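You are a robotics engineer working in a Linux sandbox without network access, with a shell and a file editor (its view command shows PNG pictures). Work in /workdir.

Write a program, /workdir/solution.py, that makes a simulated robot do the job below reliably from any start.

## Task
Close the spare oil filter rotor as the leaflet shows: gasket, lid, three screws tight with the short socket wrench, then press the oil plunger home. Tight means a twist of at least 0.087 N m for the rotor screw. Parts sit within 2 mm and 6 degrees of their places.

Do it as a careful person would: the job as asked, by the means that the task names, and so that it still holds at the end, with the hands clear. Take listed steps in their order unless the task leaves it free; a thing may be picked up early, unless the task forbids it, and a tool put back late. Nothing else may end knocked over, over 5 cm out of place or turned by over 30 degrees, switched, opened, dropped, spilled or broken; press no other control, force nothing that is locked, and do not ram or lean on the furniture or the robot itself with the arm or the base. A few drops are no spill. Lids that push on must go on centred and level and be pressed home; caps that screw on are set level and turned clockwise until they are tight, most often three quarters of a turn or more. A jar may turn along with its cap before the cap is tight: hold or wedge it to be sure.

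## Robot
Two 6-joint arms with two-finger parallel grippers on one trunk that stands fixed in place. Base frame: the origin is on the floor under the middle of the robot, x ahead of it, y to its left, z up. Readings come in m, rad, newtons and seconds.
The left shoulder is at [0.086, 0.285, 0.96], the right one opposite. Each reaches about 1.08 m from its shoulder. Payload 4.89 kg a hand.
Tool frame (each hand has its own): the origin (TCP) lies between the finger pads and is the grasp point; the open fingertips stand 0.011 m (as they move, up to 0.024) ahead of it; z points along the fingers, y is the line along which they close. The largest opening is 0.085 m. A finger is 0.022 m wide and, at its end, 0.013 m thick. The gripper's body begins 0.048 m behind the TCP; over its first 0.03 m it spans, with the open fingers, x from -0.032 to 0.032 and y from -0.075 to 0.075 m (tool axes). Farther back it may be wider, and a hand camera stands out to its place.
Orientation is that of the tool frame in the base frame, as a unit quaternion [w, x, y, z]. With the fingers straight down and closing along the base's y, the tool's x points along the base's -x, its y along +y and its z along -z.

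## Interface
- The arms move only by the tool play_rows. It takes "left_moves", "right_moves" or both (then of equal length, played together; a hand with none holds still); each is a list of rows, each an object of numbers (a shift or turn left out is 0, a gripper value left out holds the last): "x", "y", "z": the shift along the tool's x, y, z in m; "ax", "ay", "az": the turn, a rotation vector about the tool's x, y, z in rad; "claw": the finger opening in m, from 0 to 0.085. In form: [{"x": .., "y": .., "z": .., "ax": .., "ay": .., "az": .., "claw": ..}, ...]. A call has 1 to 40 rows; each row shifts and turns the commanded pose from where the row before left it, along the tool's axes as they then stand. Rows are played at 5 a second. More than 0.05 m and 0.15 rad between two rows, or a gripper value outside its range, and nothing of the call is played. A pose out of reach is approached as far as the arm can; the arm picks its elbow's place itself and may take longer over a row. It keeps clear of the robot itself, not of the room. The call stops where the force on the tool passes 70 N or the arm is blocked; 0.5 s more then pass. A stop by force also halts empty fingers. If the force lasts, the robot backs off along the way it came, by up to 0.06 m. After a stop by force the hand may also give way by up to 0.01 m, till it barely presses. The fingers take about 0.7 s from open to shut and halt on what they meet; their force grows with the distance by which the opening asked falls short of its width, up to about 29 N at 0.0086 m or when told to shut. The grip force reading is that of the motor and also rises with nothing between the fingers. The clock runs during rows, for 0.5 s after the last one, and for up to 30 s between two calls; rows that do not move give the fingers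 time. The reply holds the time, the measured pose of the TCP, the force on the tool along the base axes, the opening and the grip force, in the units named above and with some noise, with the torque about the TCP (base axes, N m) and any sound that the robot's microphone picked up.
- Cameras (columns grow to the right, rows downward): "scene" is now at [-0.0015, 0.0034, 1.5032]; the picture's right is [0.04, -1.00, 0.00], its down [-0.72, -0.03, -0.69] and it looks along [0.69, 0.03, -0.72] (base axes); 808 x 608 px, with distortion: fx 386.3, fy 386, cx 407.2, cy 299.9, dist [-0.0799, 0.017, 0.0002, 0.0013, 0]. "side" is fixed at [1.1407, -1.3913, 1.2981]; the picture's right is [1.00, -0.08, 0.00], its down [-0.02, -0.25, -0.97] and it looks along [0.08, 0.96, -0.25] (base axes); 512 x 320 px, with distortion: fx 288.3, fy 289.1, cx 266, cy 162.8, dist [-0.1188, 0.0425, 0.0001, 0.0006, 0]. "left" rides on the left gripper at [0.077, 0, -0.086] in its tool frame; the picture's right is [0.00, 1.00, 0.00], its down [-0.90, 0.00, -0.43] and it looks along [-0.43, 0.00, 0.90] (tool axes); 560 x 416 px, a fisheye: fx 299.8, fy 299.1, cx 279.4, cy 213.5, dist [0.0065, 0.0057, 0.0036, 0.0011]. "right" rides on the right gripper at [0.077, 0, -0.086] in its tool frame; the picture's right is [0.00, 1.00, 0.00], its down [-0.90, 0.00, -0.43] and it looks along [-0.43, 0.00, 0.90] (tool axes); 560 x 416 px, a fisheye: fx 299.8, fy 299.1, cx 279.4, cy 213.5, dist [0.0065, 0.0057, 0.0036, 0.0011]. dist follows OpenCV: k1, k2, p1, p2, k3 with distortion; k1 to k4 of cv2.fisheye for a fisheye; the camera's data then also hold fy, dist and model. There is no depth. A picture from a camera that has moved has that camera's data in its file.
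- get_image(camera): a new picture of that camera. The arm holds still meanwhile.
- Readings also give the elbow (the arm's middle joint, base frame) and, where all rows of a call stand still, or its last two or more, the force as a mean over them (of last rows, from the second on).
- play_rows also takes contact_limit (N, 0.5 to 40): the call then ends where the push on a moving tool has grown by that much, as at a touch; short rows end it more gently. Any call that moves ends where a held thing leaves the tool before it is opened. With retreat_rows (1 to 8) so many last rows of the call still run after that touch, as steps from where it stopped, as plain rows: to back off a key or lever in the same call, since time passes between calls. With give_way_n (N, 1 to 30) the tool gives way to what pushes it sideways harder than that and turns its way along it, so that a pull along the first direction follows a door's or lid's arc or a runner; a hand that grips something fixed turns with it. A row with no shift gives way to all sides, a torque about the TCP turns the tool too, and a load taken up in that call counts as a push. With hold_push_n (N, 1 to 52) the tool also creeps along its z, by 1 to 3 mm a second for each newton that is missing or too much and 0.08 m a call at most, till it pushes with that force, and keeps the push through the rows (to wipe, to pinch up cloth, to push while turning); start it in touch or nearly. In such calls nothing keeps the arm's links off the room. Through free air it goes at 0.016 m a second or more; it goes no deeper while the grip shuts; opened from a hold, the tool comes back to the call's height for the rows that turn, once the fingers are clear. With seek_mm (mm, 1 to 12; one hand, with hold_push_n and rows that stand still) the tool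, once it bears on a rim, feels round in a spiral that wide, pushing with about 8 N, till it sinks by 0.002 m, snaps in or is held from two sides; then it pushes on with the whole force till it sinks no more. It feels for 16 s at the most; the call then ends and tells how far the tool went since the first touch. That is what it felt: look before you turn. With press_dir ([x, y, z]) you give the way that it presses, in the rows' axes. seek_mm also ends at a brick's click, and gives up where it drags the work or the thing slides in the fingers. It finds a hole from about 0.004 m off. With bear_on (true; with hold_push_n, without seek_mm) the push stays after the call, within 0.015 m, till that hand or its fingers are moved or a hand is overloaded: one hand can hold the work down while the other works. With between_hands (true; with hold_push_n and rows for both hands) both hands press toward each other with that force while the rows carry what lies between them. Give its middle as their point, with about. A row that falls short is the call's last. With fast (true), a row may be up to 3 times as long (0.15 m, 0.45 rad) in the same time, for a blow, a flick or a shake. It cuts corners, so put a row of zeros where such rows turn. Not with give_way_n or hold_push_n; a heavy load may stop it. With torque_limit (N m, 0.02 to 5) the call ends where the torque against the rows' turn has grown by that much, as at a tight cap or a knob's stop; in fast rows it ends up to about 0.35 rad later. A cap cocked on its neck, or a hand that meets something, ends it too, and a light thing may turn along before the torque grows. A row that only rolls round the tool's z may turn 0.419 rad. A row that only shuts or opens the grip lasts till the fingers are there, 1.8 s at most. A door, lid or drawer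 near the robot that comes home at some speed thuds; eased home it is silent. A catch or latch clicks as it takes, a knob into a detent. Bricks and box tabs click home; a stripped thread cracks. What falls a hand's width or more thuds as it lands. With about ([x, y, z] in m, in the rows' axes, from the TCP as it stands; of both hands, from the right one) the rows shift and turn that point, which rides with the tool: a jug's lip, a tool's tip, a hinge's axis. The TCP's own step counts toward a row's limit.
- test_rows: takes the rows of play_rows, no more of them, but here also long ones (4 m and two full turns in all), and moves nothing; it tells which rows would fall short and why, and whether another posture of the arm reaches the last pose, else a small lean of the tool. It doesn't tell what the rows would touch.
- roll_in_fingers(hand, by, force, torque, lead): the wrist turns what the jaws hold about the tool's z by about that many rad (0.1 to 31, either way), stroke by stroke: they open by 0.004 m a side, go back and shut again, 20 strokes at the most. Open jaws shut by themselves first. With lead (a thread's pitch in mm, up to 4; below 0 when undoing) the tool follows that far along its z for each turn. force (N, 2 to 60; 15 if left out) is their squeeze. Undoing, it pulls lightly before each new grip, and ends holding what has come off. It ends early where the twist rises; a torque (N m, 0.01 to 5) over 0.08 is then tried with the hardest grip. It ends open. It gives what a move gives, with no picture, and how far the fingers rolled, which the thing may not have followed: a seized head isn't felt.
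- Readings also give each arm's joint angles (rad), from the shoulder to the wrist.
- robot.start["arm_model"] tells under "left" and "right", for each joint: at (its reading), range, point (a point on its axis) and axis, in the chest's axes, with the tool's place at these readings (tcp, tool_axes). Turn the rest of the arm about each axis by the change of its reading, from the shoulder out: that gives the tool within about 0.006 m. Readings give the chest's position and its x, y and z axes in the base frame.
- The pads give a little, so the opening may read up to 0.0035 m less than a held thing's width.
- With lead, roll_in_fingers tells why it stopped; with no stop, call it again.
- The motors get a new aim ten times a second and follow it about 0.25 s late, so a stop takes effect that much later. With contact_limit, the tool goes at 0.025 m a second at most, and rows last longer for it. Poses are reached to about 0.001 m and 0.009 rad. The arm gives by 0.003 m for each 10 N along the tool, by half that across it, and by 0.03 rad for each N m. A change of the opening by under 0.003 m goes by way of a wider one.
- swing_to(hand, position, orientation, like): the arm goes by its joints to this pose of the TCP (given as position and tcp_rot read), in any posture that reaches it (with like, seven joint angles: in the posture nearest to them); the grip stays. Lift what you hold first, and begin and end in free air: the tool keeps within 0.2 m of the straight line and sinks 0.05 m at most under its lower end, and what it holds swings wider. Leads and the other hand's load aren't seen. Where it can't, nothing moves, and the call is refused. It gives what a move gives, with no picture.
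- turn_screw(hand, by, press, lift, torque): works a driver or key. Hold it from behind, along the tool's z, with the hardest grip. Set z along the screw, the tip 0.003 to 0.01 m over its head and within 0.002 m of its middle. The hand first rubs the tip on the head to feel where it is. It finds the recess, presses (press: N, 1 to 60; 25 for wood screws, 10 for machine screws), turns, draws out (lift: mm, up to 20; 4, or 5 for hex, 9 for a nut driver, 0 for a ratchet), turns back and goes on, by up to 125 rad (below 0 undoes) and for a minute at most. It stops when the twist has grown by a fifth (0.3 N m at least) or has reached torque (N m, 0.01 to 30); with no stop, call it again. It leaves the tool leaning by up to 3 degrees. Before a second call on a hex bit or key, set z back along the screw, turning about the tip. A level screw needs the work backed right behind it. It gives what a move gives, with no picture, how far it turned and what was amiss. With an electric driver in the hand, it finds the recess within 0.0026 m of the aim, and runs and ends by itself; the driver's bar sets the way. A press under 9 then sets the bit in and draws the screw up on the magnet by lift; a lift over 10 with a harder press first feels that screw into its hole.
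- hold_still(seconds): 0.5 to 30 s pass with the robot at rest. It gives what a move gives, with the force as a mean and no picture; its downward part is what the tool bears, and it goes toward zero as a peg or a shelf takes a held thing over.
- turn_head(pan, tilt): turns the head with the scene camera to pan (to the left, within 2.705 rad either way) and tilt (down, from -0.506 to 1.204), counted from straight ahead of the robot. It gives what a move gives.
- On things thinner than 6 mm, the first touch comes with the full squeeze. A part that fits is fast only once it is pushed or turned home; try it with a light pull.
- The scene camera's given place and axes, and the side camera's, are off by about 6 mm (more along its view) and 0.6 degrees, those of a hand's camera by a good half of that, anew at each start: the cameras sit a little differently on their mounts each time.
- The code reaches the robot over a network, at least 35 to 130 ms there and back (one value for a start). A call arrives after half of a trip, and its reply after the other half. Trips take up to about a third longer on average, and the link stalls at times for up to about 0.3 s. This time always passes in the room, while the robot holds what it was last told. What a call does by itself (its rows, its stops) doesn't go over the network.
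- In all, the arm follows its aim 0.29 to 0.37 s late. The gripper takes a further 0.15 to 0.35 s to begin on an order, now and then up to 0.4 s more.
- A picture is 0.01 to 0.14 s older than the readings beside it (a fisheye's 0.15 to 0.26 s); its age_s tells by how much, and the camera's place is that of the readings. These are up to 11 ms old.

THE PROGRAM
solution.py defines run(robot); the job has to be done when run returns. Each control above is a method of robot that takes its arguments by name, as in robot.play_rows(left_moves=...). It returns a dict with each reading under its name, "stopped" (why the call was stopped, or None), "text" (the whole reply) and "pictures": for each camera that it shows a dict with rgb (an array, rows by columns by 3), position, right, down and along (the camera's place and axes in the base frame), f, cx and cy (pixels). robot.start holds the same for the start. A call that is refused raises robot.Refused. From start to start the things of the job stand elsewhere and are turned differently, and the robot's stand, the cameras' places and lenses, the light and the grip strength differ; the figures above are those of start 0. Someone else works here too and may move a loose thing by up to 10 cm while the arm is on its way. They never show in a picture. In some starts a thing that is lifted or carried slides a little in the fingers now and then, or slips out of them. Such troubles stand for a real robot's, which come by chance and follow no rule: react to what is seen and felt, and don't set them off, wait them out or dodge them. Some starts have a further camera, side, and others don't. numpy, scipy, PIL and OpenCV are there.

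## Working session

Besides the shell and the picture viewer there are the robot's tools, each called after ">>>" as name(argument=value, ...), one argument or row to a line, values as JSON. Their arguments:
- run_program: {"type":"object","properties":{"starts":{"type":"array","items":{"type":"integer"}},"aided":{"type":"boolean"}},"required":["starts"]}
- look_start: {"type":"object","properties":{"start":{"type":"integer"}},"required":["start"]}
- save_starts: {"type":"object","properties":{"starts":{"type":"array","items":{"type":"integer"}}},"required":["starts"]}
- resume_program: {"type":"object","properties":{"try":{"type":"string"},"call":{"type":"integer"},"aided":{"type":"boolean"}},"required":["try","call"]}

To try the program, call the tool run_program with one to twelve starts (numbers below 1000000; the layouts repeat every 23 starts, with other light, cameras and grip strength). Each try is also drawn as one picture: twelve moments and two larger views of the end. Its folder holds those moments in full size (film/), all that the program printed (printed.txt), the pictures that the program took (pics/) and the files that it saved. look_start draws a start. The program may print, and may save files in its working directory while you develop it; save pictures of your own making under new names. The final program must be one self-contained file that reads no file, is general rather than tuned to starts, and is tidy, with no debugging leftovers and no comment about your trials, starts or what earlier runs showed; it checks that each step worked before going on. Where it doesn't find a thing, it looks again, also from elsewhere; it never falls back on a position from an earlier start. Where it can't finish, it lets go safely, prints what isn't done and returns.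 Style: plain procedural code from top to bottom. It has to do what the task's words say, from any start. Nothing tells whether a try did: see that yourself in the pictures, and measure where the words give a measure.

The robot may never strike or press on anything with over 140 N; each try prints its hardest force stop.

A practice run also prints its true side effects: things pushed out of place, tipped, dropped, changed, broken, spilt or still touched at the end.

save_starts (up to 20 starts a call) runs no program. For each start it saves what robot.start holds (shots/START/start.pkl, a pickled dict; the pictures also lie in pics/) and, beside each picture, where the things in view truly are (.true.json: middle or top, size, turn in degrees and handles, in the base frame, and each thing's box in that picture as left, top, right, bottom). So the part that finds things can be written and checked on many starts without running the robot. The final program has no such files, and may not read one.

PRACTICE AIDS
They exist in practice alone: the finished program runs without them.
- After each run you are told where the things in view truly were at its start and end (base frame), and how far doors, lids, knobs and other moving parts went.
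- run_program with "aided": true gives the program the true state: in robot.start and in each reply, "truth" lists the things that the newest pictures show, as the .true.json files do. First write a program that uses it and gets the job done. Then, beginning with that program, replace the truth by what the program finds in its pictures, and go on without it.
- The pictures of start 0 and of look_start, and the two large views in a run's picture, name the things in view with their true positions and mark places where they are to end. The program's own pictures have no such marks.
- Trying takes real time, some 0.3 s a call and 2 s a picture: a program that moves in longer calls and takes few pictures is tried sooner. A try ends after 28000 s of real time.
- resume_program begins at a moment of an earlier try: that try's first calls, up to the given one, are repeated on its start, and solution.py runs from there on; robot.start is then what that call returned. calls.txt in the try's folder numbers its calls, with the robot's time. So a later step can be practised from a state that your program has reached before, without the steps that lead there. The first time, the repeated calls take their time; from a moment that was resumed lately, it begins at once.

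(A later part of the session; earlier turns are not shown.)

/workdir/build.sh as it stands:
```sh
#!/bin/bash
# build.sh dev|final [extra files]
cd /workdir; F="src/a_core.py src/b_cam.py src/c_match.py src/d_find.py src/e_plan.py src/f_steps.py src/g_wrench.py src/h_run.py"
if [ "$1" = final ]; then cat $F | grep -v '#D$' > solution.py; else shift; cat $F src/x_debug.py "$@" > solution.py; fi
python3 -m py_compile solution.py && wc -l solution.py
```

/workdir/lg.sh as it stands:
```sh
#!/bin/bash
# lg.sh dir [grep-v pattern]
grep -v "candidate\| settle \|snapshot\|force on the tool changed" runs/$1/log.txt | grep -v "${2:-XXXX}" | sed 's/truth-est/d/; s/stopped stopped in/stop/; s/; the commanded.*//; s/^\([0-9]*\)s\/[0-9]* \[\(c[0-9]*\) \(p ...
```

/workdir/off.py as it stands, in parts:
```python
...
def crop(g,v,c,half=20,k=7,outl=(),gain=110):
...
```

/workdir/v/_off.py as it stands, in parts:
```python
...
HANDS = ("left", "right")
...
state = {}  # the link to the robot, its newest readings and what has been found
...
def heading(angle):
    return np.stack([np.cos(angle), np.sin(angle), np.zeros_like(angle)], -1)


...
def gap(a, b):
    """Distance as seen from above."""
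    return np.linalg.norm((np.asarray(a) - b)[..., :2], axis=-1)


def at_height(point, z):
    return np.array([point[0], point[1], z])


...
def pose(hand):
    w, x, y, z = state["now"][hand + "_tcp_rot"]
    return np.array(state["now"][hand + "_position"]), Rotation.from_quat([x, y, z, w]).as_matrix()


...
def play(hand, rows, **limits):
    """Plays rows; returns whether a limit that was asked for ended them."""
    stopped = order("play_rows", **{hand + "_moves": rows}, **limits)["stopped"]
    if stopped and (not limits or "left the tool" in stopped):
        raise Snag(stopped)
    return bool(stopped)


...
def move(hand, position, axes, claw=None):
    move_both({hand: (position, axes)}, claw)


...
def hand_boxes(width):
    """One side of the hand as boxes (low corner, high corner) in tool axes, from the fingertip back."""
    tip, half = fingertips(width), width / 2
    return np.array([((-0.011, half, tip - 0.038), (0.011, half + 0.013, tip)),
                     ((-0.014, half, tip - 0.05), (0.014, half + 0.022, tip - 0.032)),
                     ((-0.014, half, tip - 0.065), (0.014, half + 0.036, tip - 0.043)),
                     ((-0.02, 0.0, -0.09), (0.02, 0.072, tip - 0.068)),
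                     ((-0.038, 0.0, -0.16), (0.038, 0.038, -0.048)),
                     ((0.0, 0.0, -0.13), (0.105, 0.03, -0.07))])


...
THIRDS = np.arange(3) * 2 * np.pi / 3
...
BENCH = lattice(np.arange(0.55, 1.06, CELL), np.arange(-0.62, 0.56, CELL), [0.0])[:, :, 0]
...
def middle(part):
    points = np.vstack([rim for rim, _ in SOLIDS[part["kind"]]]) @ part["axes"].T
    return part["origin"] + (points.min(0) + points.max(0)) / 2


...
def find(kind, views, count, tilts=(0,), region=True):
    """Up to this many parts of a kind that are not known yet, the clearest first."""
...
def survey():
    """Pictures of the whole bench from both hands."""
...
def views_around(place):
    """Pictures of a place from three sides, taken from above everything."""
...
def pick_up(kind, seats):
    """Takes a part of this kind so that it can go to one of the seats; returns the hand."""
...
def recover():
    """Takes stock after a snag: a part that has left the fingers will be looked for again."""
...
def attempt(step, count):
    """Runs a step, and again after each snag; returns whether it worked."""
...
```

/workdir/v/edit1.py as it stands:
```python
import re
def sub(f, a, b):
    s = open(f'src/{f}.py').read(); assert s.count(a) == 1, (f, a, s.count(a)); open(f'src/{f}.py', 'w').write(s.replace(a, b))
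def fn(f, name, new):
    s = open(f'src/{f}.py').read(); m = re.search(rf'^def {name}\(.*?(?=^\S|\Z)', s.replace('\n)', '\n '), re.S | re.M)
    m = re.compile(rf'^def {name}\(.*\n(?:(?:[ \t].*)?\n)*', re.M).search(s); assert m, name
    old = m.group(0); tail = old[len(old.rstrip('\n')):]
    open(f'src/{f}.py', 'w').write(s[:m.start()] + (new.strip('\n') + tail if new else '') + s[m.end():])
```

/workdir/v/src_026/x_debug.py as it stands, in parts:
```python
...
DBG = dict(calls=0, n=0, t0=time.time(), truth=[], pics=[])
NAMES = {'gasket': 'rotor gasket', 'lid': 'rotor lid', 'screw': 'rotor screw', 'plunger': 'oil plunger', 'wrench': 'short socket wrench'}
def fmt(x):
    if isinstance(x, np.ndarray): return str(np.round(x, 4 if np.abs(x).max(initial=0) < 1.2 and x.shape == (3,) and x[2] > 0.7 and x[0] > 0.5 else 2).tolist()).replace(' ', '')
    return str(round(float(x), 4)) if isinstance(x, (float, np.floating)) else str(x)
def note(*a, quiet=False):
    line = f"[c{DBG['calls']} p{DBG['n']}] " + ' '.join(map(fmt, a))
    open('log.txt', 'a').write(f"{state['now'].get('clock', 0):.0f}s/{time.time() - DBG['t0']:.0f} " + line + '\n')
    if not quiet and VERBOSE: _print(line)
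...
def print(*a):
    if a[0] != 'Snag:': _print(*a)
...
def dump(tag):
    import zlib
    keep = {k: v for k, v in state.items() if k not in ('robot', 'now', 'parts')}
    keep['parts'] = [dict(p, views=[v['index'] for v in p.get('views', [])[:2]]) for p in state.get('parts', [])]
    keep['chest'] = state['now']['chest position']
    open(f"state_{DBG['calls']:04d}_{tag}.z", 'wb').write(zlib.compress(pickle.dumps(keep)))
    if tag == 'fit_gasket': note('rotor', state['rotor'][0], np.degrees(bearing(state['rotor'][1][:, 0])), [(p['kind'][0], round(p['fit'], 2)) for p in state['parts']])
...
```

>>> run_program(
  starts=[46,47,49,53,55,56,58,59,61,62,64,68],
  aided=true,
)

```text
start 46: the program ran to its end; ended at 822 s after 417 calls; force stops 0; side effects: none; picture: runs/028_start46/film.png
truly, at the start (base frame, m): rotor gasket middle [0.675, 0.23, 0.753], turned -65.0 degrees; rotor lid middle [0.83, 0.254, 0.752], turned -74.0 degrees; rotor screw middle [0.613, 0.144, 0.748], turned -158.0 degrees; rotor screw middle [0.764, -0.12, 0.748], turned 34.0 degrees; rotor screw middle [0.627, 0.026, 0.748], turned 7.0 degrees; oil plunger middle [0.747, -0.076, 0.751], turned -95.0 degrees; short socket wrench middle [0.8, -0.13, 0.807], turned 0.0 degrees; clogged air filter middle [0.79, -0.355, 0.775], turned -90.0 degrees
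truly, at the end (base frame, m): rotor gasket middle [0.735, 0.071, 0.793], turned 30.0 degrees; rotor lid middle [0.735, 0.071, 0.8], turned -90.0 degrees; rotor screw middle [0.763, 0.07, 0.796], turned 175.0 degrees; rotor screw middle [0.721, 0.046, 0.796], turned 78.0 degrees; rotor screw middle [0.721, 0.094, 0.796], turned -45.0 degrees; oil plunger middle [0.735, 0.071, 0.813], turned -50.0 degrees; wing nut middle [0.735, -0.52, 0.851], turned -90.0 degrees; air cleaner cover middle [0.735, -0.52, 0.814], turned -90.0 degrees; clogged air filter middle [0.79, -0.355, 0.775], turned -90.0 degrees; short socket wrench middle [0.8, -0.131, 0.807], turned 7.0 degrees; red scrap tray middle [0.735, -0.705, 0.756], turned -90.0 degrees; air cleaner leaflet middle [0.976, -0.52, 0.873], turned -90.0 degrees
The rotor is closed.
1 snags

start 47: the program ran to its end; ended at 503 s after 303 calls; force stops 0; side effects: none; picture: runs/028_start47/film.png
truly, at the start (base frame, m): rotor gasket middle [0.725, 0.23, 0.753], turned -65.0 degrees; rotor lid middle [0.837, 0.197, 0.752], turned 107.0 degrees; rotor screw middle [0.722, -0.229, 0.748], turned -81.0 degrees; rotor screw middle [0.674, 0.038, 0.748], turned 143.0 degrees; rotor screw middle [0.674, 0.155, 0.748], turned -30.0 degrees; oil plunger middle [0.802, -0.216, 0.751], turned -108.0 degrees; short socket wrench middle [0.85, -0.13, 0.807], turned 0.0 degrees
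truly, at the end (base frame, m): rotor gasket middle [0.785, 0.07, 0.793], turned 149.0 degrees; rotor lid middle [0.785, 0.071, 0.8], turned 149.0 degrees; rotor screw middle [0.771, 0.094, 0.8], turned -105.0 degrees; rotor screw middle [0.769, 0.045, 0.8], turned -160.0 degrees; rotor screw middle [0.813, 0.07, 0.8], turned -75.0 degrees; oil plunger middle [0.802, -0.216, 0.751], turned -108.0 degrees; wing nut middle [0.785, -0.52, 0.851], turned -90.0 degrees; air cleaner cover middle [0.785, -0.52, 0.814], turned -90.0 degrees; clogged air filter middle [0.84, -0.355, 0.775], turned -90.0 degrees; short socket wrench middle [0.85, -0.13, 0.807], turned 0.0 degrees; red scrap tray middle [0.785, -0.705, 0.756], turned -90.0 degrees; air cleaner leaflet middle [1.026, -0.52, 0.873], turned -90.0 degrees
Not done: setting the screws in, tightening the screws, putting the wrench back, pressing the plunger home
10 snags

start 49: the program ran to its end; ended at 852 s after 439 calls; force stops 0; side effects: none; picture: runs/028_start49/film.png
truly, at the start (base frame, m): rotor gasket middle [0.675, 0.13, 0.753], turned -65.0 degrees; rotor lid middle [0.801, 0.117, 0.752], turned -84.0 degrees; rotor screw middle [0.746, -0.147, 0.748], turned -56.0 degrees; rotor screw middle [0.731, -0.11, 0.748], turned 94.0 degrees; oil plunger middle [0.651, -0.025, 0.751], turned 24.0 degrees; short socket wrench middle [0.8, -0.23, 0.807], turned 0.0 degrees; clogged air filter middle [0.79, -0.455, 0.775], turned -90.0 degrees; wing nut middle [0.735, -0.62, 0.851], turned -90.0 degrees; air cleaner cover middle [0.735, -0.62, 0.814], turned -90.0 degrees
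truly, at the end (base frame, m): rotor gasket middle [0.735, -0.03, 0.793], turned 30.0 degrees; rotor lid middle [0.735, -0.03, 0.8], turned -90.0 degrees; rotor screw middle [0.721, -0.006, 0.796], turned 10.0 degrees; rotor screw middle [0.763, -0.03, 0.796], turned -35.0 degrees; rotor screw middle [0.721, -0.054, 0.796], turned -23.0 degrees; oil plunger middle [0.735, -0.03, 0.813], turned 26.0 degrees; wing nut middle [0.735, -0.62, 0.851], turned -90.0 degrees; clogged air filter middle [0.79, -0.455, 0.775], turned -90.0 degrees; air cleaner cover middle [0.735, -0.62, 0.814], turned -90.0 degrees; short socket wrench middle [0.801, -0.23, 0.807], turned 4.0 degrees; air cleaner leaflet middle [0.976, -0.62, 0.873], turned -90.0 degrees
The rotor is closed.
2 snags

start 53: the program ran to its end; ended at 861 s after 441 calls; force stops 0; side effects: none; picture: runs/028_start53/film.png
truly, at the start (base frame, m): rotor gasket middle [0.675, 0.08, 0.753], turned -65.0 degrees; rotor lid middle [0.813, 0.156, 0.752], turned -149.0 degrees; rotor screw middle [0.617, -0.036, 0.748], turned 2.0 degrees; oil plunger middle [0.651, -0.427, 0.751], turned -85.0 degrees; short socket wrench middle [0.8, -0.28, 0.807], turned 0.0 degrees; clogged air filter middle [0.79, -0.505, 0.775], turned -90.0 degrees
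truly, at the end (base frame, m): rotor gasket middle [0.735, -0.079, 0.793], turned 29.0 degrees; rotor lid middle [0.735, -0.08, 0.8], turned -90.0 degrees; rotor screw middle [0.763, -0.08, 0.796], turned -32.0 degrees; rotor screw middle [0.721, -0.104, 0.796], turned 47.0 degrees; rotor screw middle [0.721, -0.056, 0.796], turned -148.0 degrees; oil plunger middle [0.735, -0.08, 0.813], turned -56.0 degrees; short socket wrench middle [0.8, -0.281, 0.807], turned 4.0 degrees; clogged air filter middle [0.79, -0.505, 0.775], turned -90.0 degrees; wing nut middle [0.735, -0.67, 0.851], turned -90.0 degrees; air cleaner cover middle [0.735, -0.67, 0.814], turned -90.0 degrees
The rotor is closed.
0 snags

start 55: the program ran to its end; ended at 850 s after 438 calls; force stops 0; side effects: none; picture: runs/028_start55/film.png
truly, at the start (base frame, m): rotor gasket middle [0.725, 0.18, 0.753], turned -65.0 degrees; rotor lid middle [0.843, 0.114, 0.752], turned -127.0 degrees; rotor screw middle [0.697, 0.041, 0.748], turned 101.0 degrees; rotor screw middle [0.708, 0.012, 0.748], turned -83.0 degrees; rotor screw middle [0.668, -0.079, 0.748], turned 63.0 degrees; oil plunger middle [0.798, -0.119, 0.751], turned -75.0 degrees; short socket wrench middle [0.85, -0.18, 0.807], turned 0.0 degrees; clogged air filter middle [0.84, -0.405, 0.775], turned -90.0 degrees
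truly, at the end (base frame, m): rotor gasket middle [0.785, 0.02, 0.793], turned 29.0 degrees; rotor lid middle [0.785, 0.02, 0.8], turned -91.0 degrees; rotor screw middle [0.771, -0.004, 0.796], turned 119.0 degrees; rotor screw middle [0.771, 0.044, 0.796], turned -158.0 degrees; rotor screw middle [0.813, 0.02, 0.796], turned 6.0 degrees; oil plunger middle [0.785, 0.02, 0.813], turned -60.0 degrees; wing nut middle [0.785, -0.57, 0.851], turned -90.0 degrees; air cleaner cover middle [0.785, -0.57, 0.814], turned -90.0 degrees; clogged air filter middle [0.84, -0.405, 0.775], turned -90.0 degrees; short socket wrench middle [0.849, -0.18, 0.807], turned 5.0 degrees
The rotor is closed.
0 snags

start 56: the program ran to its end; ended at 468 s after 293 calls; force stops 0; side effects: none; picture: runs/028_start56/film.png
truly, at the start (base frame, m): rotor gasket middle [0.675, 0.28, 0.753], turned -65.0 degrees; rotor lid middle [0.716, 0.402, 0.752], turned -34.0 degrees; rotor screw middle [0.702, -0.069, 0.748], turned 112.0 degrees; rotor screw middle [0.809, 0.116, 0.748], turned -30.0 degrees; rotor screw middle [0.773, 0.017, 0.748], turned -67.0 degrees; oil plunger middle [0.733, 0.034, 0.751], turned -7.0 degrees; short socket wrench middle [0.8, -0.08, 0.807], turned 0.0 degrees; clogged air filter middle [0.79, -0.305, 0.775], turned -90.0 degrees; wing nut middle [0.735, -0.47, 0.851], turned -90.0 degrees; air cleaner cover middle [0.735, -0.47, 0.814], turned -90.0 degrees; oil filter leaflet middle [0.976, 0.12, 0.873], turned -90.0 degrees
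truly, at the end (base frame, m): rotor gasket middle [0.735, 0.12, 0.793], turned 31.0 degrees; rotor lid middle [0.735, 0.12, 0.8], turned -89.0 degrees; rotor screw middle [0.721, 0.096, 0.8], turned 0.0 degrees; rotor screw middle [0.763, 0.12, 0.8], turned -53.0 degrees; rotor screw middle [0.789, -0.02, 0.745], turned -169.0 degrees; oil plunger middle [0.733, 0.034, 0.751], turned -7.0 degrees; wing nut middle [0.735, -0.47, 0.851], turned -90.0 degrees; air cleaner cover middle [0.735, -0.47, 0.814], turned -90.0 degrees; clogged air filter middle [0.79, -0.305, 0.775], turned -90.0 degrees; red scrap tray middle [0.735, -0.655, 0.756], turned -90.0 degrees; air cleaner leaflet middle [0.976, -0.47, 0.873], turned -90.0 degrees; short socket wrench middle [0.8, -0.08, 0.807], turned 0.0 degrees
Not done: setting the screws in, tightening the screws, putting the wrench back, pressing the plunger home
11 snags

start 58: the program ran to its end; ended at 443 s after 276 calls; force stops 0; side effects: none; picture: runs/028_start58/film.png
truly, at the start (base frame, m): rotor gasket middle [0.725, 0.23, 0.753], turned -65.0 degrees; rotor lid middle [0.841, 0.279, 0.752], turned -152.0 degrees; rotor screw middle [0.764, -0.111, 0.748], turned -30.0 degrees; rotor screw middle [0.847, -0.02, 0.748], turned 158.0 degrees; rotor screw middle [0.673, 0.118, 0.748], turned -49.0 degrees; oil plunger middle [0.887, 0.01, 0.751], turned 5.0 degrees; short socket wrench middle [0.85, -0.13, 0.807], turned 0.0 degrees; clogged air filter middle [0.84, -0.355, 0.775], turned -90.0 degrees
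truly, at the end (base frame, m): rotor gasket middle [0.785, 0.07, 0.793], turned 30.0 degrees; rotor lid middle [0.785, 0.07, 0.8], turned 150.0 degrees; rotor screw middle [0.813, -0.19, 0.745], turned 40.0 degrees; rotor screw middle [0.771, 0.094, 0.8], turned -163.0 degrees; rotor screw middle [0.813, 0.07, 0.8], turned -49.0 degrees; oil plunger middle [0.887, 0.01, 0.751], turned 5.0 degrees; wing nut middle [0.785, -0.52, 0.851], turned -90.0 degrees; air cleaner cover middle [0.785, -0.52, 0.814], turned -90.0 degrees; clogged air filter middle [0.84, -0.355, 0.775], turned -90.0 degrees; short socket wrench middle [0.85, -0.13, 0.807], turned 0.0 degrees; red scrap tray middle [0.785, -0.705, 0.756], turned -90.0 degrees; air cleaner leaflet middle [1.026, -0.52, 0.873], turned -90.0 degrees
Not done: setting the screws in, tightening the screws, putting the wrench back, pressing the plunger home
10 snags

start 59: the program ran to its end; ended at 805 s after 421 calls; force stops 0; side effects: none; picture: runs/028_start59/film.png
truly, at the start (base frame, m): rotor gasket middle [0.725, 0.23, 0.753], turned -65.0 degrees; rotor lid middle [0.851, 0.192, 0.752], turned 154.0 degrees; rotor screw middle [0.691, 0.032, 0.748], turned 106.0 degrees; rotor screw middle [0.678, 0.119, 0.748], turned 97.0 degrees; oil plunger middle [0.809, -0.074, 0.751], turned 134.0 degrees; short socket wrench middle [0.85, -0.13, 0.807], turned 0.0 degrees; clogged air filter middle [0.84, -0.355, 0.775], turned -90.0 degrees
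truly, at the end (base frame, m): rotor gasket middle [0.785, 0.07, 0.793], turned 150.0 degrees; rotor lid middle [0.785, 0.07, 0.8], turned 149.0 degrees; rotor screw middle [0.771, 0.046, 0.796], turned -13.0 degrees; rotor screw middle [0.771, 0.094, 0.796], turned 39.0 degrees; rotor screw middle [0.813, 0.07, 0.796], turned 53.0 degrees; oil plunger middle [0.785, 0.07, 0.813], turned 161.0 degrees; wing nut middle [0.785, -0.52, 0.851], turned -90.0 degrees; air cleaner cover middle [0.785, -0.52, 0.814], turned -90.0 degrees; clogged air filter middle [0.84, -0.355, 0.775], turned -90.0 degrees; short socket wrench middle [0.85, -0.13, 0.807], turned -173.0 degrees; red scrap tray middle [0.785, -0.705, 0.756], turned -90.0 degrees; air cleaner leaflet middle [1.026, -0.52, 0.873], turned -90.0 degrees
The rotor is closed.
1 snags

start 61: the program ran to its end; ended at 436 s after 266 calls; force stops 0; side effects: none; picture: runs/028_start61/film.png
truly, at the start (base frame, m): rotor gasket middle [0.675, 0.08, 0.753], turned -65.0 degrees; rotor lid middle [0.872, 0.12, 0.752], turned -151.0 degrees; rotor screw middle [0.714, -0.241, 0.748], turned -7.0 degrees; rotor screw middle [0.717, -0.201, 0.748], turned 92.0 degrees; rotor screw middle [0.655, -0.146, 0.748], turned -146.0 degrees; oil plunger middle [0.643, -0.383, 0.751], turned -159.0 degrees; short socket wrench middle [0.8, -0.28, 0.807], turned 0.0 degrees; clogged air filter middle [0.79, -0.505, 0.775], turned -90.0 degrees; wing nut middle [0.735, -0.67, 0.851], turned -90.0 degrees; oil filter leaflet middle [0.944, -0.171, 0.873], turned -88.0 degrees; air cleaner cover middle [0.735, -0.67, 0.814], turned -90.0 degrees
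truly, at the end (base frame, m): rotor gasket middle [0.735, -0.079, 0.793], turned 31.0 degrees; rotor lid middle [0.736, -0.08, 0.8], turned -89.0 degrees; rotor screw middle [0.763, -0.307, 0.745], turned 23.0 degrees; rotor screw middle [0.763, -0.08, 0.8], turned 36.0 degrees; rotor screw middle [0.721, -0.056, 0.8], turned 134.0 degrees; oil plunger middle [0.643, -0.383, 0.751], turned -159.0 degrees; short socket wrench middle [0.8, -0.28, 0.807], turned 0.0 degrees; clogged air filter middle [0.79, -0.505, 0.775], turned -90.0 degrees; wing nut middle [0.735, -0.67, 0.851], turned -90.0 degrees; air cleaner cover middle [0.735, -0.67, 0.814], turned -90.0 degrees; oil filter leaflet middle [0.944, -0.171, 0.873], turned -88.0 degrees
Not done: setting the screws in, tightening the screws, putting the wrench back, pressing the plunger home
10 snags

start 62: the program ran to its end; ended at 791 s after 467 calls; force stops 0; side effects: none; picture: runs/028_start62/film.png
truly, at the start (base frame, m): rotor gasket middle [0.725, 0.28, 0.753], turned -65.0 degrees; rotor lid middle [0.832, 0.26, 0.752], turned -173.0 degrees; oil plunger middle [0.847, 0.178, 0.751], turned 48.0 degrees; short socket wrench middle [0.85, -0.08, 0.807], turned 0.0 degrees
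truly, at the end (base frame, m): rotor gasket middle [0.785, 0.12, 0.793], turned 151.0 degrees; rotor lid middle [0.785, 0.119, 0.8], turned 152.0 degrees; rotor screw middle [0.769, 0.139, 0.8], turned -175.0 degrees; rotor screw middle [0.813, 0.12, 0.8], turned -74.0 degrees; rotor screw middle [0.773, 0.147, 0.805], turned 120.0 degrees; oil plunger middle [0.847, 0.178, 0.751], turned 48.0 degrees; wing nut middle [0.785, -0.47, 0.851], turned -90.0 degrees; air cleaner cover middle [0.785, -0.47, 0.814], turned -90.0 degrees; clogged air filter middle [0.84, -0.305, 0.775], turned -90.0 degrees; red scrap tray middle [0.785, -0.655, 0.756], turned -90.0 degrees; air cleaner leaflet middle [1.026, -0.47, 0.873], turned -90.0 degrees; short socket wrench middle [0.85, -0.08, 0.807], turned 0.0 degrees
Not done: setting the screws in, tightening the screws, putting the wrench back, pressing the plunger home
10 snags

start 64: the program ran to its end; ended at 845 s after 420 calls; force stops 0; side effects: none; picture: runs/028_start64/film.png
truly, at the start (base frame, m): rotor gasket middle [0.725, 0.18, 0.753], turned -65.0 degrees; rotor lid middle [0.83, 0.171, 0.752], turned -90.0 degrees; rotor screw middle [0.692, -0.248, 0.748], turned -49.0 degrees; rotor screw middle [0.69, -0.171, 0.748], turned -36.0 degrees; oil plunger middle [0.683, 0.067, 0.751], turned 111.0 degrees; short socket wrench middle [0.85, -0.18, 0.807], turned 0.0 degrees; oil filter leaflet middle [0.998, 0.102, 0.873], turned -85.0 degrees; clogged air filter middle [0.84, -0.405, 0.775], turned -90.0 degrees
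truly, at the end (base frame, m): rotor gasket middle [0.786, 0.02, 0.793], turned 30.0 degrees; rotor lid middle [0.786, 0.02, 0.8], turned -90.0 degrees; rotor screw middle [0.813, 0.02, 0.796], turned -113.0 degrees; rotor screw middle [0.771, 0.044, 0.796], turned -166.0 degrees; rotor screw middle [0.771, -0.004, 0.796], turned 160.0 degrees; oil plunger middle [0.786, 0.02, 0.813], turned 111.0 degrees; wing nut middle [0.785, -0.57, 0.851], turned -90.0 degrees; air cleaner cover middle [0.785, -0.57, 0.814], turned -90.0 degrees; clogged air filter middle [0.84, -0.405, 0.775], turned -90.0 degrees; short socket wrench middle [0.85, -0.18, 0.807], turned 7.0 degrees
The rotor is closed.
1 snags

start 68: the program ran to its end; ended at 552 s after 336 calls; force stops 0; side effects: none; picture: runs/028_start68/film.png
truly, at the start (base frame, m): rotor gasket middle [0.675, 0.08, 0.753], turned -65.0 degrees; rotor lid middle [0.795, 0.156, 0.752], turned -167.0 degrees; rotor screw middle [0.623, -0.083, 0.748], turned 29.0 degrees; rotor screw middle [0.752, -0.209, 0.748], turned -142.0 degrees; rotor screw middle [0.769, -0.382, 0.748], turned -166.0 degrees; oil plunger middle [0.647, -0.359, 0.751], turned 21.0 degrees; short socket wrench middle [0.8, -0.28, 0.807], turned 0.0 degrees; clogged air filter middle [0.79, -0.505, 0.775], turned -90.0 degrees; wing nut middle [0.735, -0.67, 0.851], turned -90.0 degrees
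truly, at the end (base frame, m): rotor gasket middle [0.735, -0.08, 0.793], turned 30.0 degrees; rotor lid middle [0.736, -0.08, 0.8], turned -90.0 degrees; rotor screw middle [0.763, -0.08, 0.8], turned 14.0 degrees; rotor screw middle [0.858, -0.118, 0.744], turned -100.0 degrees; rotor screw middle [0.721, -0.056, 0.8], turned 133.0 degrees; oil plunger middle [0.647, -0.359, 0.751], turned 21.0 degrees; short socket wrench middle [0.8, -0.28, 0.807], turned 0.0 degrees; clogged air filter middle [0.79, -0.505, 0.775], turned -90.0 degrees; wing nut middle [0.735, -0.67, 0.851], turned -90.0 degrees; air cleaner cover middle [0.735, -0.67, 0.814], turned -90.0 degrees
Not done: setting the screws in, tightening the screws, putting the wrench back, pressing the plunger home
11 snags
```

```bash
cd /workdir; cat > sc.sh <<'E'
#!/bin/bash
# sc.sh run from to [n] [extra grep-v]
./lg.sh $1 "plan \|torque\|stroke\| set d\|inspected\|${5:-XXX}" | sed -n "/$2/,/$3/p" | cut -d' ' -f2- | sed 's/ screw//; s/check //; s/still_there/ST/; s/ fit_screws//' | cut -c1-100 | awk '{k=$0; sub(/^[^ ]* /,"",k); if (k!=last) print; last=k}' | head -${4:-45}
E
chmod +x sc.sh; for s in 47 62; do echo == $s; ./sc.sh 028_start$s "done fit_lid" "done fit_screws" 60 "before d"; done
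```

```text
== 47
c107p31 done fit_lid
c111p32 ST [0.24,-0.21] 0.59
c111p32 before d [-0.22,-1.1,0.15] tilt 0 yaw -30.0 0.0 [0.674,0.155,0.748]
c118p32 shut 9.1 [-0.48,0.7,0.4]
c125p32 touch [0.0,0.0] [-0.22,-1.25,1.5]
c128p33 in hole? [0.43,-0.1] 0.63 0.79
c128p33 set d [-0.18,-1.25,0.15] tilt 0 yaw -75.0 0.0 [0.813,0.07,0.8]
c128p33 done
c132p34 ST [0.22,-0.27] 0.6
c132p34 before d [-0.02,-1.69,0.15] tilt 0 yaw -81.0 0.0 [0.722,-0.229,0.748]
c136p34 shut 7.8 [-0.08,0.01,0.1]
c142p34 touch [0.0,0.0] [-0.79,-0.51,1.6]
c145p35 in hole? [0.34,-0.4] 0.61 0.73
c145p35 set d [-0.19,-1.52,0.15] tilt 0 yaw -105.0 0.0 [0.771,0.094,0.8]
c145p35 done
c149p36 ST [0.42,0.17] 0.49
c149p36 before d [0.04,-1.21,0.15] tilt 0 yaw 143.0 0.0 [0.674,0.038,0.748]
c155p36 shut 9.1 [0.07,0.8,-0.1]
c162p36 touch [0.0,0.0] [-0.69,-1.14,2.1]
c165p37 in hole? [-1.95,-1.17] 0.3 0.33
c165p37 SNAG a does not stand in its hole
c179p40 in hole? [-3.02,-0.74] 0.31 0.71
c188p43 search [0.7066,-0.0254,0.7503] [0.87,0.36,0.34] 0.4081
c188p43 found d [55.2,66.78,46.17] tilt 28 yaw -160.0 22.5 [0.769,0.045,0.8]
c188p43 SNAG the is out of reach
c202p46 in hole? [-2.71,-0.73] 0.27 0.68
c202p46 SNAG the is out of reach
c216p49 in hole? [-2.85,-0.89] 0.31 0.67
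c216p49 SNAG the is out of reach
c230p52 in hole? [-2.94,-0.77] 0.31 0.63
c230p52 SNAG the is out of reach
c244p55 in hole? [-2.98,-0.26] 0.28 0.69
c244p55 SNAG the is out of reach
c258p58 in hole? [-3.09,-0.84] 0.28 0.72
c258p58 SNAG the is out of reach
c272p61 in hole? [-2.96,-0.79] 0.31 0.67
c272p61 SNAG the is out of reach
c286p64 in hole? [-2.86,-0.5] 0.27 0.7
c286p64 SNAG the is out of reach
c300p67 in hole? [-2.8,-0.82] 0.26 0.69
c300p67 SNAG the is out of reach
c303p67 done clear_away
c303p67 end
== 62
c91p27 done fit_lid
c95p28 ST [-0.61,-0.1] 0.52
c95p28 before d [0.87,0.15,0.15] tilt 0 yaw -72.0 0.0 [0.705,0.112,0.748]
c100p28 shut 7.8 [0.03,0.15,0.3]
c105p28 touch [0.0,0.0] [0.04,0.09,-0.1]
c108p29 in hole? [-0.76,-0.15] 0.53 0.65
c108p29 set d [0.67,-0.08,0.15] tilt 0 yaw -74.0 0.0 [0.813,0.12,0.8]
c108p29 done
c112p30 ST [0.17,-0.01] 0.57
c112p30 before d [0.72,0.73,0.15] tilt 0 yaw 130.0 0.0 [0.869,0.027,0.748]
c117p30 shut 9.2 [-0.47,0.42,-0.0]
c125p30 touch [0.0,0.0] [0.25,-0.01,2.9]
c127p30 touch [-0.75,0.0] [-0.19,-0.12,5.3]
c130p30 touch [0.0,1.0] [-0.13,0.5,5.4]
c135p30 touch [0.5,-1.0] [0.97,-0.7,5.3]
c138p30 touch [-0.5,-1.0] [-0.29,-1.32,5.2]
c140p30 touch [1.0,0.75] [1.09,0.54,5.2]
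c142p30 touch [-1.25,0.0] [-1.16,0.13,5.3]
c150p32 inspect [-23.67,0.04,0.73] -39.6813 0.12
c151p32 SNAG the has left the fingers
c166p35 in hole? [1.51,-1.87] 0.27 0.46
c166p35 in hole? [-0.99,-1.45] 0.19 1.14
c169p36 ST [0.16,-0.08] 0.58
c169p36 before d [1.02,0.7,0.15] tilt 0 yaw 92.0 0.0 [0.739,-0.144,0.748]
c173p36 shut 7.9 [0.29,0.1,-0.0]
c179p36 touch [0.0,0.0] [0.27,-0.4,15.8]
c187p38 inspect [0.15,0.0,-0.81] -2.7993 0.3
c192p38 touch [0.0,0.0] [-0.59,-0.44,16.61]
c200p40 inspect [0.42,0.0,0.59] 4.027 0.29
c206p40 touch [0.0,0.0] [0.31,-0.52,16.4]
c214p42 inspect [-0.39,-0.0,0.02] -0.9331 0.33
c215p42 SNAG the did not go into its hole
c225p42 touch [0.0,0.0] [0.35,0.13,16.52]
c233p44 inspect [-0.14,0.0,-0.28] -3.6832 0.29
c238p44 touch [0.0,0.0] [-0.26,0.77,13.33]
c246p46 inspect [0.3,-0.0,0.58] 4.6655 0.32
c251p46 touch [0.0,0.0] [-0.34,-0.13,13.49]
c259p48 inspect [-0.3,0.0,1.02] -2.0626 0.33
c260p48 SNAG the did not go into its hole
c268p48 touch [0.0,0.0] [0.47,-0.35,12.84]
c276p50 inspect [-0.13,0.0,-0.0] -1.326 0.32
c283p50 touch [0.0,0.0] [0.36,-0.29,12.39]
c291p52 inspect [0.11,0.0,-0.55] 4.3706 0.33
c296p52 touch [0.0,0.0] [1.1,-0.71,13.33]
c304p54 inspect [0.07,0.0,0.56] -4.469 0.33
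c305p54 SNAG the did not go into its hole
c315p54 touch [0.0,0.0] [0.59,-1.12,13.13]
c323p56 inspect [0.26,-0.0,-0.34] 2.5537 0.3
c329p56 touch [0.0,0.0] [0.86,0.29,5.44]
c332p56 touch [-0.25,-0.25] [0.21,-0.43,6.84]
c340p58 inspect [-0.22,-0.0,0.67] -0.5402 0.33
c346p58 touch [0.0,0.0] [-0.07,0.47,6.51]
c354p60 inspect [-0.2,0.0,0.32] -0.884 0.36
c355p60 SNAG the did not go into its hole
c363p60 touch [0.0,0.0] [0.21,0.38,6.74]
c371p62 inspect [-0.28,-0.0,0.5] 0.2456 0.37
c376p62 touch [0.0,0.0] [-0.19,-0.8,7.99]
c384p64 inspect [-0.34,0.0,0.26] -2.2099 0.35
c392p64 touch [0.0,0.0] [-0.49,1.1,6.33]
c400p66 inspect [-2.6,-0.01,9.28] -4.6164 0.28
```

```bash
cd /workdir; for d in runs/028_* runs/026_*; do echo -n "${d#*start}: "; ./lg.sh ${d#runs/} | grep "shut screw\|touch screw\|screw set d\|left the\|70 N" | awk '$3=="shut"{printf " | %s:",$5} $3=="touch"{split($6,a,/[][,]/); if(n++<99) printf " %.1f",a[4]} $3=="check"{printf " ok"} $3=="stop"{printf " STOP"}' | cut -c1-150; done; for s in 56 58 61 68; do echo == $s; ./sc.sh 028_start$s "done fit_lid" "done fit_screws" 99 "in hole\|touch\| done" | grep -v "tilt 0 \|ST .* 0.[4-7]" | head -14; done
```

```text
46:  | 9.0: 0.8 ok | 9.2: 4.7 0.2 ok | 9.1: 4.1 STOP ok
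47:  | 9.1: 1.5 ok | 7.8: 1.6 ok | 9.1: 2.1
49:  STOP STOP | 9.4: 0.4 ok | 8.4: -0.2 ok | 9.1: 0.5 ok
53:  | 9.1: 0.3 ok | 9.4: 0.4 ok | 7.9: 0.2 ok
55:  | 8.2: -0.1 ok | 7.9: 4.4 4.5 -0.3 ok | 9.1: 0.2 ok
56:  STOP | 8.8: 1.2 ok | 8.2: -0.5 ok
58:  | 9.3: 4.9 0.2 ok | 9.5: 0.1 ok
59:  | 8.0: -0.2 ok | 7.9: -0.1 ok | 9.3: 3.9 STOP ok
61:  | 9.2: 1.6 ok | 9.2: -0.2 ok
62:  | 7.8: -0.1 ok | 9.2: 2.9 5.3 5.4 5.3 5.2 5.2 5.3 | 7.9: 15.8 16.6 16.4 16.5 13.3 13.5 12.8 12.4 13.3 13.1 5.4 6.8 6.5 6.7 8.0 6.3 -1.4
64:  | 8.6: -0.1 ok | 8.9: 1.7 ok | 9.3: 4.7 3.6 STOP ok
68:  STOP | 7.9: 5.8 0.9 ok | 9.6: 2.1 ok | 9.1: STOP
10:  | 9.3: 5.0 4.2 -0.1 ok | 8.6: 4.7 -0.3 ok | 7.9: 5.6 0.8 ok
11:  STOP STOP STOP STOP | 9.2: 1.8 ok | 8.0: 4.8 0.2 ok | 9.1: 2.4 ok
12:  | 9.6: -0.1 ok | 9.2: 2.4 ok | 9.4: 0.1 ok
13:  | 7.8: 0.1 ok | 8.7: -0.1 ok | 9.3: 4.7 -0.0 ok
14:  | 9.2: 1.6 ok | 8.4: 0.7 ok | 4.6: | 9.2: 5.7 5.7 5.6 5.7 5.7 5.7 8.1
16:  | 7.9: 0.3 | 8.3: 4.2 4.2 4.3 4.1 4.3 4.4 -3.2 ok | 9.2: 0.4 ok
4:  | 9.2: 0.0 ok | 8.3: -0.2 ok | 7.9: -0.9 ok
5:  | 9.4: STOP 7.2 -0.8 | 8.0: 11.5
6:  | 8.1: -0.1 ok | 9.3: 5.2 STOP ok | 8.2: 1.1 ok
7:  | 9.3: 3.7 -0.2 ok | 9.2: 0.6 ok | 7.9: 0.1 ok
8:  | 8.1: -0.2 ok | 4.3: | 0.3: | 0.0: | 0.0: | 0.1:
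9: == 56
== 58
== 61
== 68
```

```bash
cd /workdir; for s in 56 58 61 68; do echo == $s; ./sc.sh 028_start$s "done fit_lid" "done fit_screws" 99 "in hole\|touch\|screw done" | grep -v "tilt 0 \|ST .* 0.[4-7]" | head -12; done; for s in 46 49 53 55 59 64; do echo "== $s"; ./lg.sh 028_start$s | sed -n '/done fit_screws/,$p' | grep "stroke\|height\|inspect \|SNAG\|touch\|pressed" | awk '{ if ($3=="stroke") {split($5,a,/[][,]/); printf " %s>%.1f%s", $4,a[4],($7=="True"?" T;":"")} else if ($3=="touch") {split($6,a,/[][,]/); printf " %s:%.1f",substr($4,1,1),a[4]} else printf " [%s %s %s %s]", $3,$5,$6,$7 }'; echo; done
```

```text
== 56
c113p31 done fit_lid
c119p32 blocked [-0.05,-0.76,10.2]
c129p35 search [0.7919,-0.0272,0.7471] [-0.38,0.91,-0.19] 0.6636
c129p35 found d [0.82,-0.23,-0.3] tilt 100 yaw -169.0 -67.5 [0.789,-0.02,0.745]
c139p36 shut 8.8 [0.34,-0.62,-0.2]
c156p38 shut 8.2 [0.3,-0.09,0.2]
c164p39 SNAG the is out of reach
c293p66 done clear_away
c293p66 end
== 58
c92p28 done fit_lid
c102p29 shut 9.3 [0.57,0.33,0.2]
c116p31 ST [0.52,-3.0] 0.03
c116p31 before d [32.77,-51.02,-2.85] tilt 89 yaw 10.0 0.0 [0.797,-0.162,0.745]
c126p34 search [0.8175,-0.1944,0.7423] [-0.66,0.66,0.34] 0.6149
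c126p34 found d [1.31,-1.4,-0.83] tilt 97 yaw 40.0 135.0 [0.813,-0.19,0.745]
c136p35 shut 9.5 [-0.12,-0.98,0.6]
c147p36 SNAG the is out of reach
c276p63 done clear_away
c276p63 end
== 61
c86p27 done fit_lid
c90p28 ST [-1.5,1.92] 0.04
c100p31 search [0.7665,-0.3147,0.7471] [-0.38,0.91,-0.19] 0.6205
c100p31 found d [0.28,0.2,-0.3] tilt 97 yaw 23.0 -67.5 [0.763,-0.307,0.745]
c108p32 shut 9.2 [0.31,-0.41,0.4]
c125p34 shut 9.2 [-0.64,0.42,0.1]
c137p35 SNAG the is out of reach
c266p62 done clear_away
c266p62 end
== 68
c113p31 done fit_lid
c123p32 shut 7.9 [-0.23,-0.29,-0.2]
c145p34 shut 9.6 [0.01,0.45,-0.5]
c162p36 blocked [0.52,1.31,10.1]
c172p39 search [0.7538,-0.2094,0.74] [0.0,0.0,1.0] 0.5607
c181p40 shut 9.1 [0.47,0.19,0.03]
c183p40 stop row 11 (right hand): the held thing left the tool
c183p40 SNAG stopped in row 11 (right hand): the held thing left the tool
c221p54 search [0.8659,-0.1172,0.7423] [-0.94,0.0,0.34] 0.5106
c221p54 found d [-0.26,-0.76,-1.83] tilt 71 yaw -100.0 180.0 [0.858,-0.118,0.744]
c221p54 SNAG the is out of reach
c336p78 done clear_away
== 46
 [inspect [0.45,0.0,1.55] -0.1473 0.38] -1.0>-1.6 -1.8>-2.7 -2.2>-3.4 -3.0>-4.3 -3.7>-10.0 -4.8>-5.6 -4.2>-10.7 T; -1.3>-2.1 -1.9>-3.0 -2.7>-8.7 -3.3>-4.0 -3.8>-4.8 -4.6>-5.6 -4.5>-11.0 T; -1.9>-2.5 -2.0>-2.9 -2.7>-3.7 -3.4>-4.2 -3.8>-5.1 -4.1>-5.9 -3.5>-10.9 T; w:26.6 w:-1.1 p:9.0 p:7.7 p:8.8 p:-0.6 [plunger True -0.6 ]
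== 49
 [inspect [0.01,-0.0,1.69] -0.2947 0.38] -1.8>-7.8 -2.3>-8.5 -2.9>-3.4 -3.4>-4.1 -4.1>-4.5 -4.2>-5.1 -4.9>-5.6 -4.4>-11.3 T; -1.7>-2.4 -2.3>-3.3 -3.2>-3.5 -3.5>-9.7 -4.3>-5.4 -3.7>-5.7 -4.3>-5.9 -4.4>-11.4 T; -2.0>-3.0 -2.6>-8.9 -3.2>-3.9 -3.6>-4.9 -4.4>-5.2 -5.0>-6.5 -5.3>-11.7 T; w:34.0 w:34.0 w:34.0 w:33.9 w:-1.7 p:2.1 [plunger True -0.5 ]
== 53
 [inspect [-1.99,0.05,12.91] 0.0 0.33] -1.4>-2.2 -2.1>-3.1 -2.9>-3.8 -3.5>-4.6 -4.0>-10.5 -4.2>-6.0 -5.3>-11.2 T; -1.6>-2.7 -2.3>-3.4 -3.3>-4.0 -3.8>-4.8 -4.4>-5.5 -4.2>-11.2 -4.0>-11.4 T; -1.6>-2.8 -2.5>-3.4 -3.5>-4.2 -3.7>-9.8 -4.3>-5.6 -4.9>-6.2 -4.7>-5.8 -4.6>-11.4 T; w:34.2 w:34.1 w:34.3 w:34.3 w:34.2 w:34.3 w:34.2 [inspect [-0.24,0.0,-0.95] -0.5893 0.35] w:35.2 w:35.0 w:35.2 w:35.0 w:35.1 w:35.4 w:-0.9 p:-0.4 [plunger True -0.9 ]
== 55
 [inspect [-1.32,-0.01,10.58] 0.0 0.36] -0.3>-6.6 -5.0>-7.1 -1.5>-2.7 -2.8>-3.4 -3.4>-4.3 -3.4>-4.7 -4.2>-10.0 T; -0.2>-1.6 -1.1>-2.0 -1.9>-7.9 -2.3>-3.4 -3.0>-3.7 -3.5>-4.3 -4.2>-10.0 T; -0.5>-6.6 -1.2>-2.4 -1.8>-3.0 -2.4>-3.6 -3.2>-4.2 -4.1>-4.6 -4.4>-10.2 T; w:35.4 w:27.2 w:27.6 w:29.4 w:27.7 w:27.8 w:-0.3 p:10.0 p:-0.5 [plunger True -0.7 ]
== 59
 [inspect [-1.61,0.0,1.57] 0.0 0.36] -1.3>-1.8 -2.0>-2.5 -2.4>-3.5 -3.2>-3.7 -3.7>-10.0 -3.8>-5.6 -5.0>-11.1 T; -1.6>-7.3 -2.1>-8.2 -2.7>-3.9 -3.4>-4.5 -4.1>-4.6 -4.4>-5.2 -5.3>-11.0 T; -1.4>-7.7 -2.1>-3.3 -2.9>-3.8 -3.5>-4.4 -4.0>-4.6 -4.8>-5.3 -4.4>-11.3 T; w:34.8 w:26.7 w:26.7 w:29.4 w:26.9 w:29.3 w:30.1 [inspect [-0.82,0.0,0.06] -1.1787 0.32] w:34.6 w:-0.6 p:11.2 p:1.7 [plunger True -0.8 ]
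== 64
 [inspect [1.78,-0.0,1.85] 0.0 0.39] -2.2>-3.0 -2.7>-3.6 -3.7>-4.3 -4.2>-5.0 -4.3>-5.5 -4.1>-6.1 -4.2>-6.4 -5.3>-12.0 -4.4>-11.9 T; -2.6>-3.0 -3.2>-3.6 -3.8>-4.5 -4.0>-5.6 -4.2>-5.8 -4.5>-6.2 -4.0>-12.2 T; -2.7>-3.4 -3.3>-4.3 -4.0>-4.8 -3.6>-5.6 -4.3>-9.2 -4.6>-6.5 -4.4>-12.4 T; w:25.4 w:25.4 w:28.7 w:-0.5 p:-0.4 [plunger True -0.9 ]
```

```bash
cd /workdir; for r in 028_start56:119 028_start68:162 026_start4:457; do d=${r%:*}; c=${r#*:}; grep -B9 "c$c .*blocked" runs/$d/log.txt | grep -v "settle\|candidate" | cut -c1-210 | tail -7; done; python3 - <<'E'
from PIL import Image
a=Image.open('/workdir/start0/pics/000_scene.png'); b=Image.open('/workdir/start0/pics/000_side.png'); print(a.size,b.size)
E
ls runs/028_start56/film | head -20
```

```text
178s/338 [c113 p31] plan screw left room 14.1 tool [-0.5,0.87,0.0] [0.0,0.0,-1.0]
178s/339 [c113 p31] plan screw left room 14.4 tool [-1.0,0.0,0.0] [0.0,0.0,-1.0]
178s/340 [c113 p31] plan screw right room 8.0 tool [-1.0,0.0,0.0] [0.0,0.0,-1.0]
187s/347 [c117 p32] still_there screw [-0.18,-0.07] 0.63
187s/347 [c117 p32] check screw before truth-est [-1.15,0.54,0.15] tilt 0 yaw -67.0 0.0 [0.773,0.017,0.748]
190s/349 [c119 p32] stopped stopped in row 7 (left hand): the force on the tool changed by as much as was asked; the commanded pose now li
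190s/349 [c119 p32] blocked screw [-0.05,-0.76,10.2]
261s/411 [c156 p35] check screw set truth-est [-0.78,-0.09,0.15] tilt 0 yaw 133.0 0.0 [0.721,-0.056,0.8]
261s/411 [c156 p35] screw done
261s/412 [c156 p35] plan screw right room 11.3 tool [-0.87,0.5,0.0] [0.0,0.0,-1.0]
267s/421 [c160 p36] still_there screw [-0.6,0.07] 0.6
267s/421 [c160 p36] check screw before truth-est [-0.88,0.21,0.15] tilt 0 yaw -142.0 0.0 [0.752,-0.209,0.748]
270s/424 [c162 p36] stopped stopped in row 6 (right hand): the force on the tool changed by as much as was asked; the commanded pose now l
270s/424 [c162 p36] blocked screw [0.52,1.31,10.1]
996s/1789 [c451 p52] check wrench set truth-est [1.34,0.53,0.0] tilt 0 yaw 5.0 89.4 [0.8,-0.13,0.807]
996s/1789 [c451 p52] done put_wrench_back
996s/1790 [c451 p52] plan plunger left room 13.6 tool [-0.87,0.5,0.0] [0.0,0.0,-1.0]
1004s/1798 [c455 p53] still_there plunger [0.47,-0.14] 0.72
1004s/1798 [c455 p53] check plunger before truth-est [0.88,-0.02,0.0] tilt 0 yaw 111.0 0.0 [0.759,-0.05,0.751]
1008s/1801 [c457 p53] stopped stopped in row 11 (left hand): the force on the tool changed by as much as was asked; the commanded pose now l
1008s/1801 [c457 p53] blocked plunger [0.74,-0.12,6.6]
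(808, 608) (512, 320)
00_0s.png
01_27s.png
02_45s.png
03_74s.png
04_104s.png
05_136s.png
06_162s.png
07_215s.png
08_266s.png
09_331s.png
10_387s.png
11_468s.png
```

```bash
cd /workdir; python3 - <<'E'
from PIL import Image
import glob
a=Image.open('/workdir/start0/pics/000_scene.png'); b=Image.open('/workdir/start0/pics/000_side.png')
f=Image.open('runs/028_start56/film/06_162s.png'); print(f.size)
o=Image.new('RGB',(1500,500)); o.paste(a.crop((130,130,330,330)).resize((500,500),Image.BICUBIC),(0,0)); o.paste(b.crop((60,40,220,200)).resize((500,500),Image.BICUBIC),(500,0)); o.paste(f.resize((500,int(500*f.size[1]/f.size[0]))),(1000,0)); o.save('v/a1.png')
E
```

```text
(640, 400)
```

View /workdir/v/a1.png

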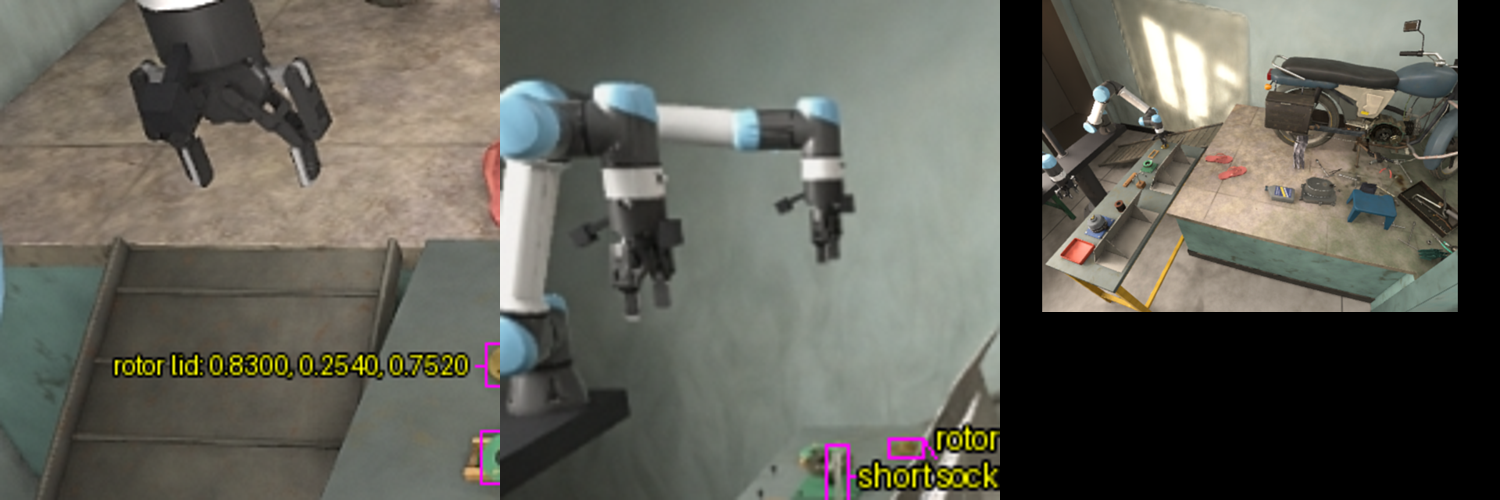

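```bash
cd /workdir; cat > v/e.py <<'E'
exec(open('v/edit1.py').read())
sub('b_cam','''                     ((0.0, 0.0, -0.13), (0.105, 0.03, -0.07))])''','''                     ((0.0, 0.0, -0.13), (0.105, 0.03, -0.07)),
                     ((-0.068, 0.0, -0.13), (0.0, 0.025, -0.082))])''')
E
python3 v/e.py; cat > src/x_drop.py <<'E'


def run(robot):
    state.update(robot=robot, now=dict(robot.start), arms=robot.start["arm_model"], held={}, mount={hand: np.zeros(6) for hand in HANDS})
    state["last seen"] = {}
    rng = np.random.default_rng(int(robot.start['pictures']['scene']['rgb'].sum()) % 100000)
    attempt(study_bench, 2); dump('studied')
    group = rng.random() < 0.5
    def drop(kind, top):
        try:
            hand = pick_up(kind, [])
            goal = (at_height(state['rotor'][0] + (0.028 * heading(rng.choice(THIRDS)) if kind in ('screw', 'wrench') else 0), 0.935), pose(hand)[1])
            f = rng.random() * top
            goal = (pose(hand)[0] + f * (goal[0] - pose(hand)[0]), goal[1])
            move(hand, *goal)
            wide = state['held'][hand]['grip'][0]; state['held'].pop(hand)
            w = rng.normal(size=2) * 0.004
            play(hand, [{'claw': wide, 'x': w[0], 'y': w[1]}] + [{'x': w[0], 'y': w[1]}] * 3 + [{}] * 8)
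            n = DBG['n']; views = views_around(goal[0]); state['last seen'][kind] = goal[0]
            known = [middle(p) for p in state['parts']]
            T = [t for t in DBG['truth'] if t['name'] == NAMES[kind]]
            T = [t for t in T if all(np.linalg.norm(k - t['centre']) > 0.004 for k in known + seen)]
            seen.extend(np.array(t['centre']) for t in T)
            note('DROP', kind, n, 'from', ((goal[0] - state['rotor'][0])[:2] * 1e3).round(), 'to', *[(fmt(((t['centre'] - state['rotor'][0])[:2] * 1e3).round()), t['centre'][2], t['tilt']) for t in T])
            dump('drop_' + kind)
            return views, goal[0], T
        except (Snag, robot.Refused, Quit) as s:
            note('SNAG', kind, str(s)[:80])
            try: recover()
            except Snag: pass
            return None, None, None
    seen = []
    if group:
        attempt(fit_gasket, 3); attempt(fit_lid, 3)
    else:
        for kind in ('gasket', 'lid'):
            for k in range(3):
                views, at, T = drop(kind, 1.0 if k else 0.8)
                if not T or T[0]['tilt'] > 12: break
                found = find(kind, views, 1, region=gap(BENCH, at) < 0.14)
                if not found: break
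                state['parts'] += found
    for kind in ('screw', 'screw', 'screw', 'plunger', 'wrench'):
        drop(kind, 1.0 if group else 0.6)
    note('survey', DBG['n']); survey(); dump('end')
E
./build.sh dev src/x_drop.py
```

```text
1578 solution.py
```

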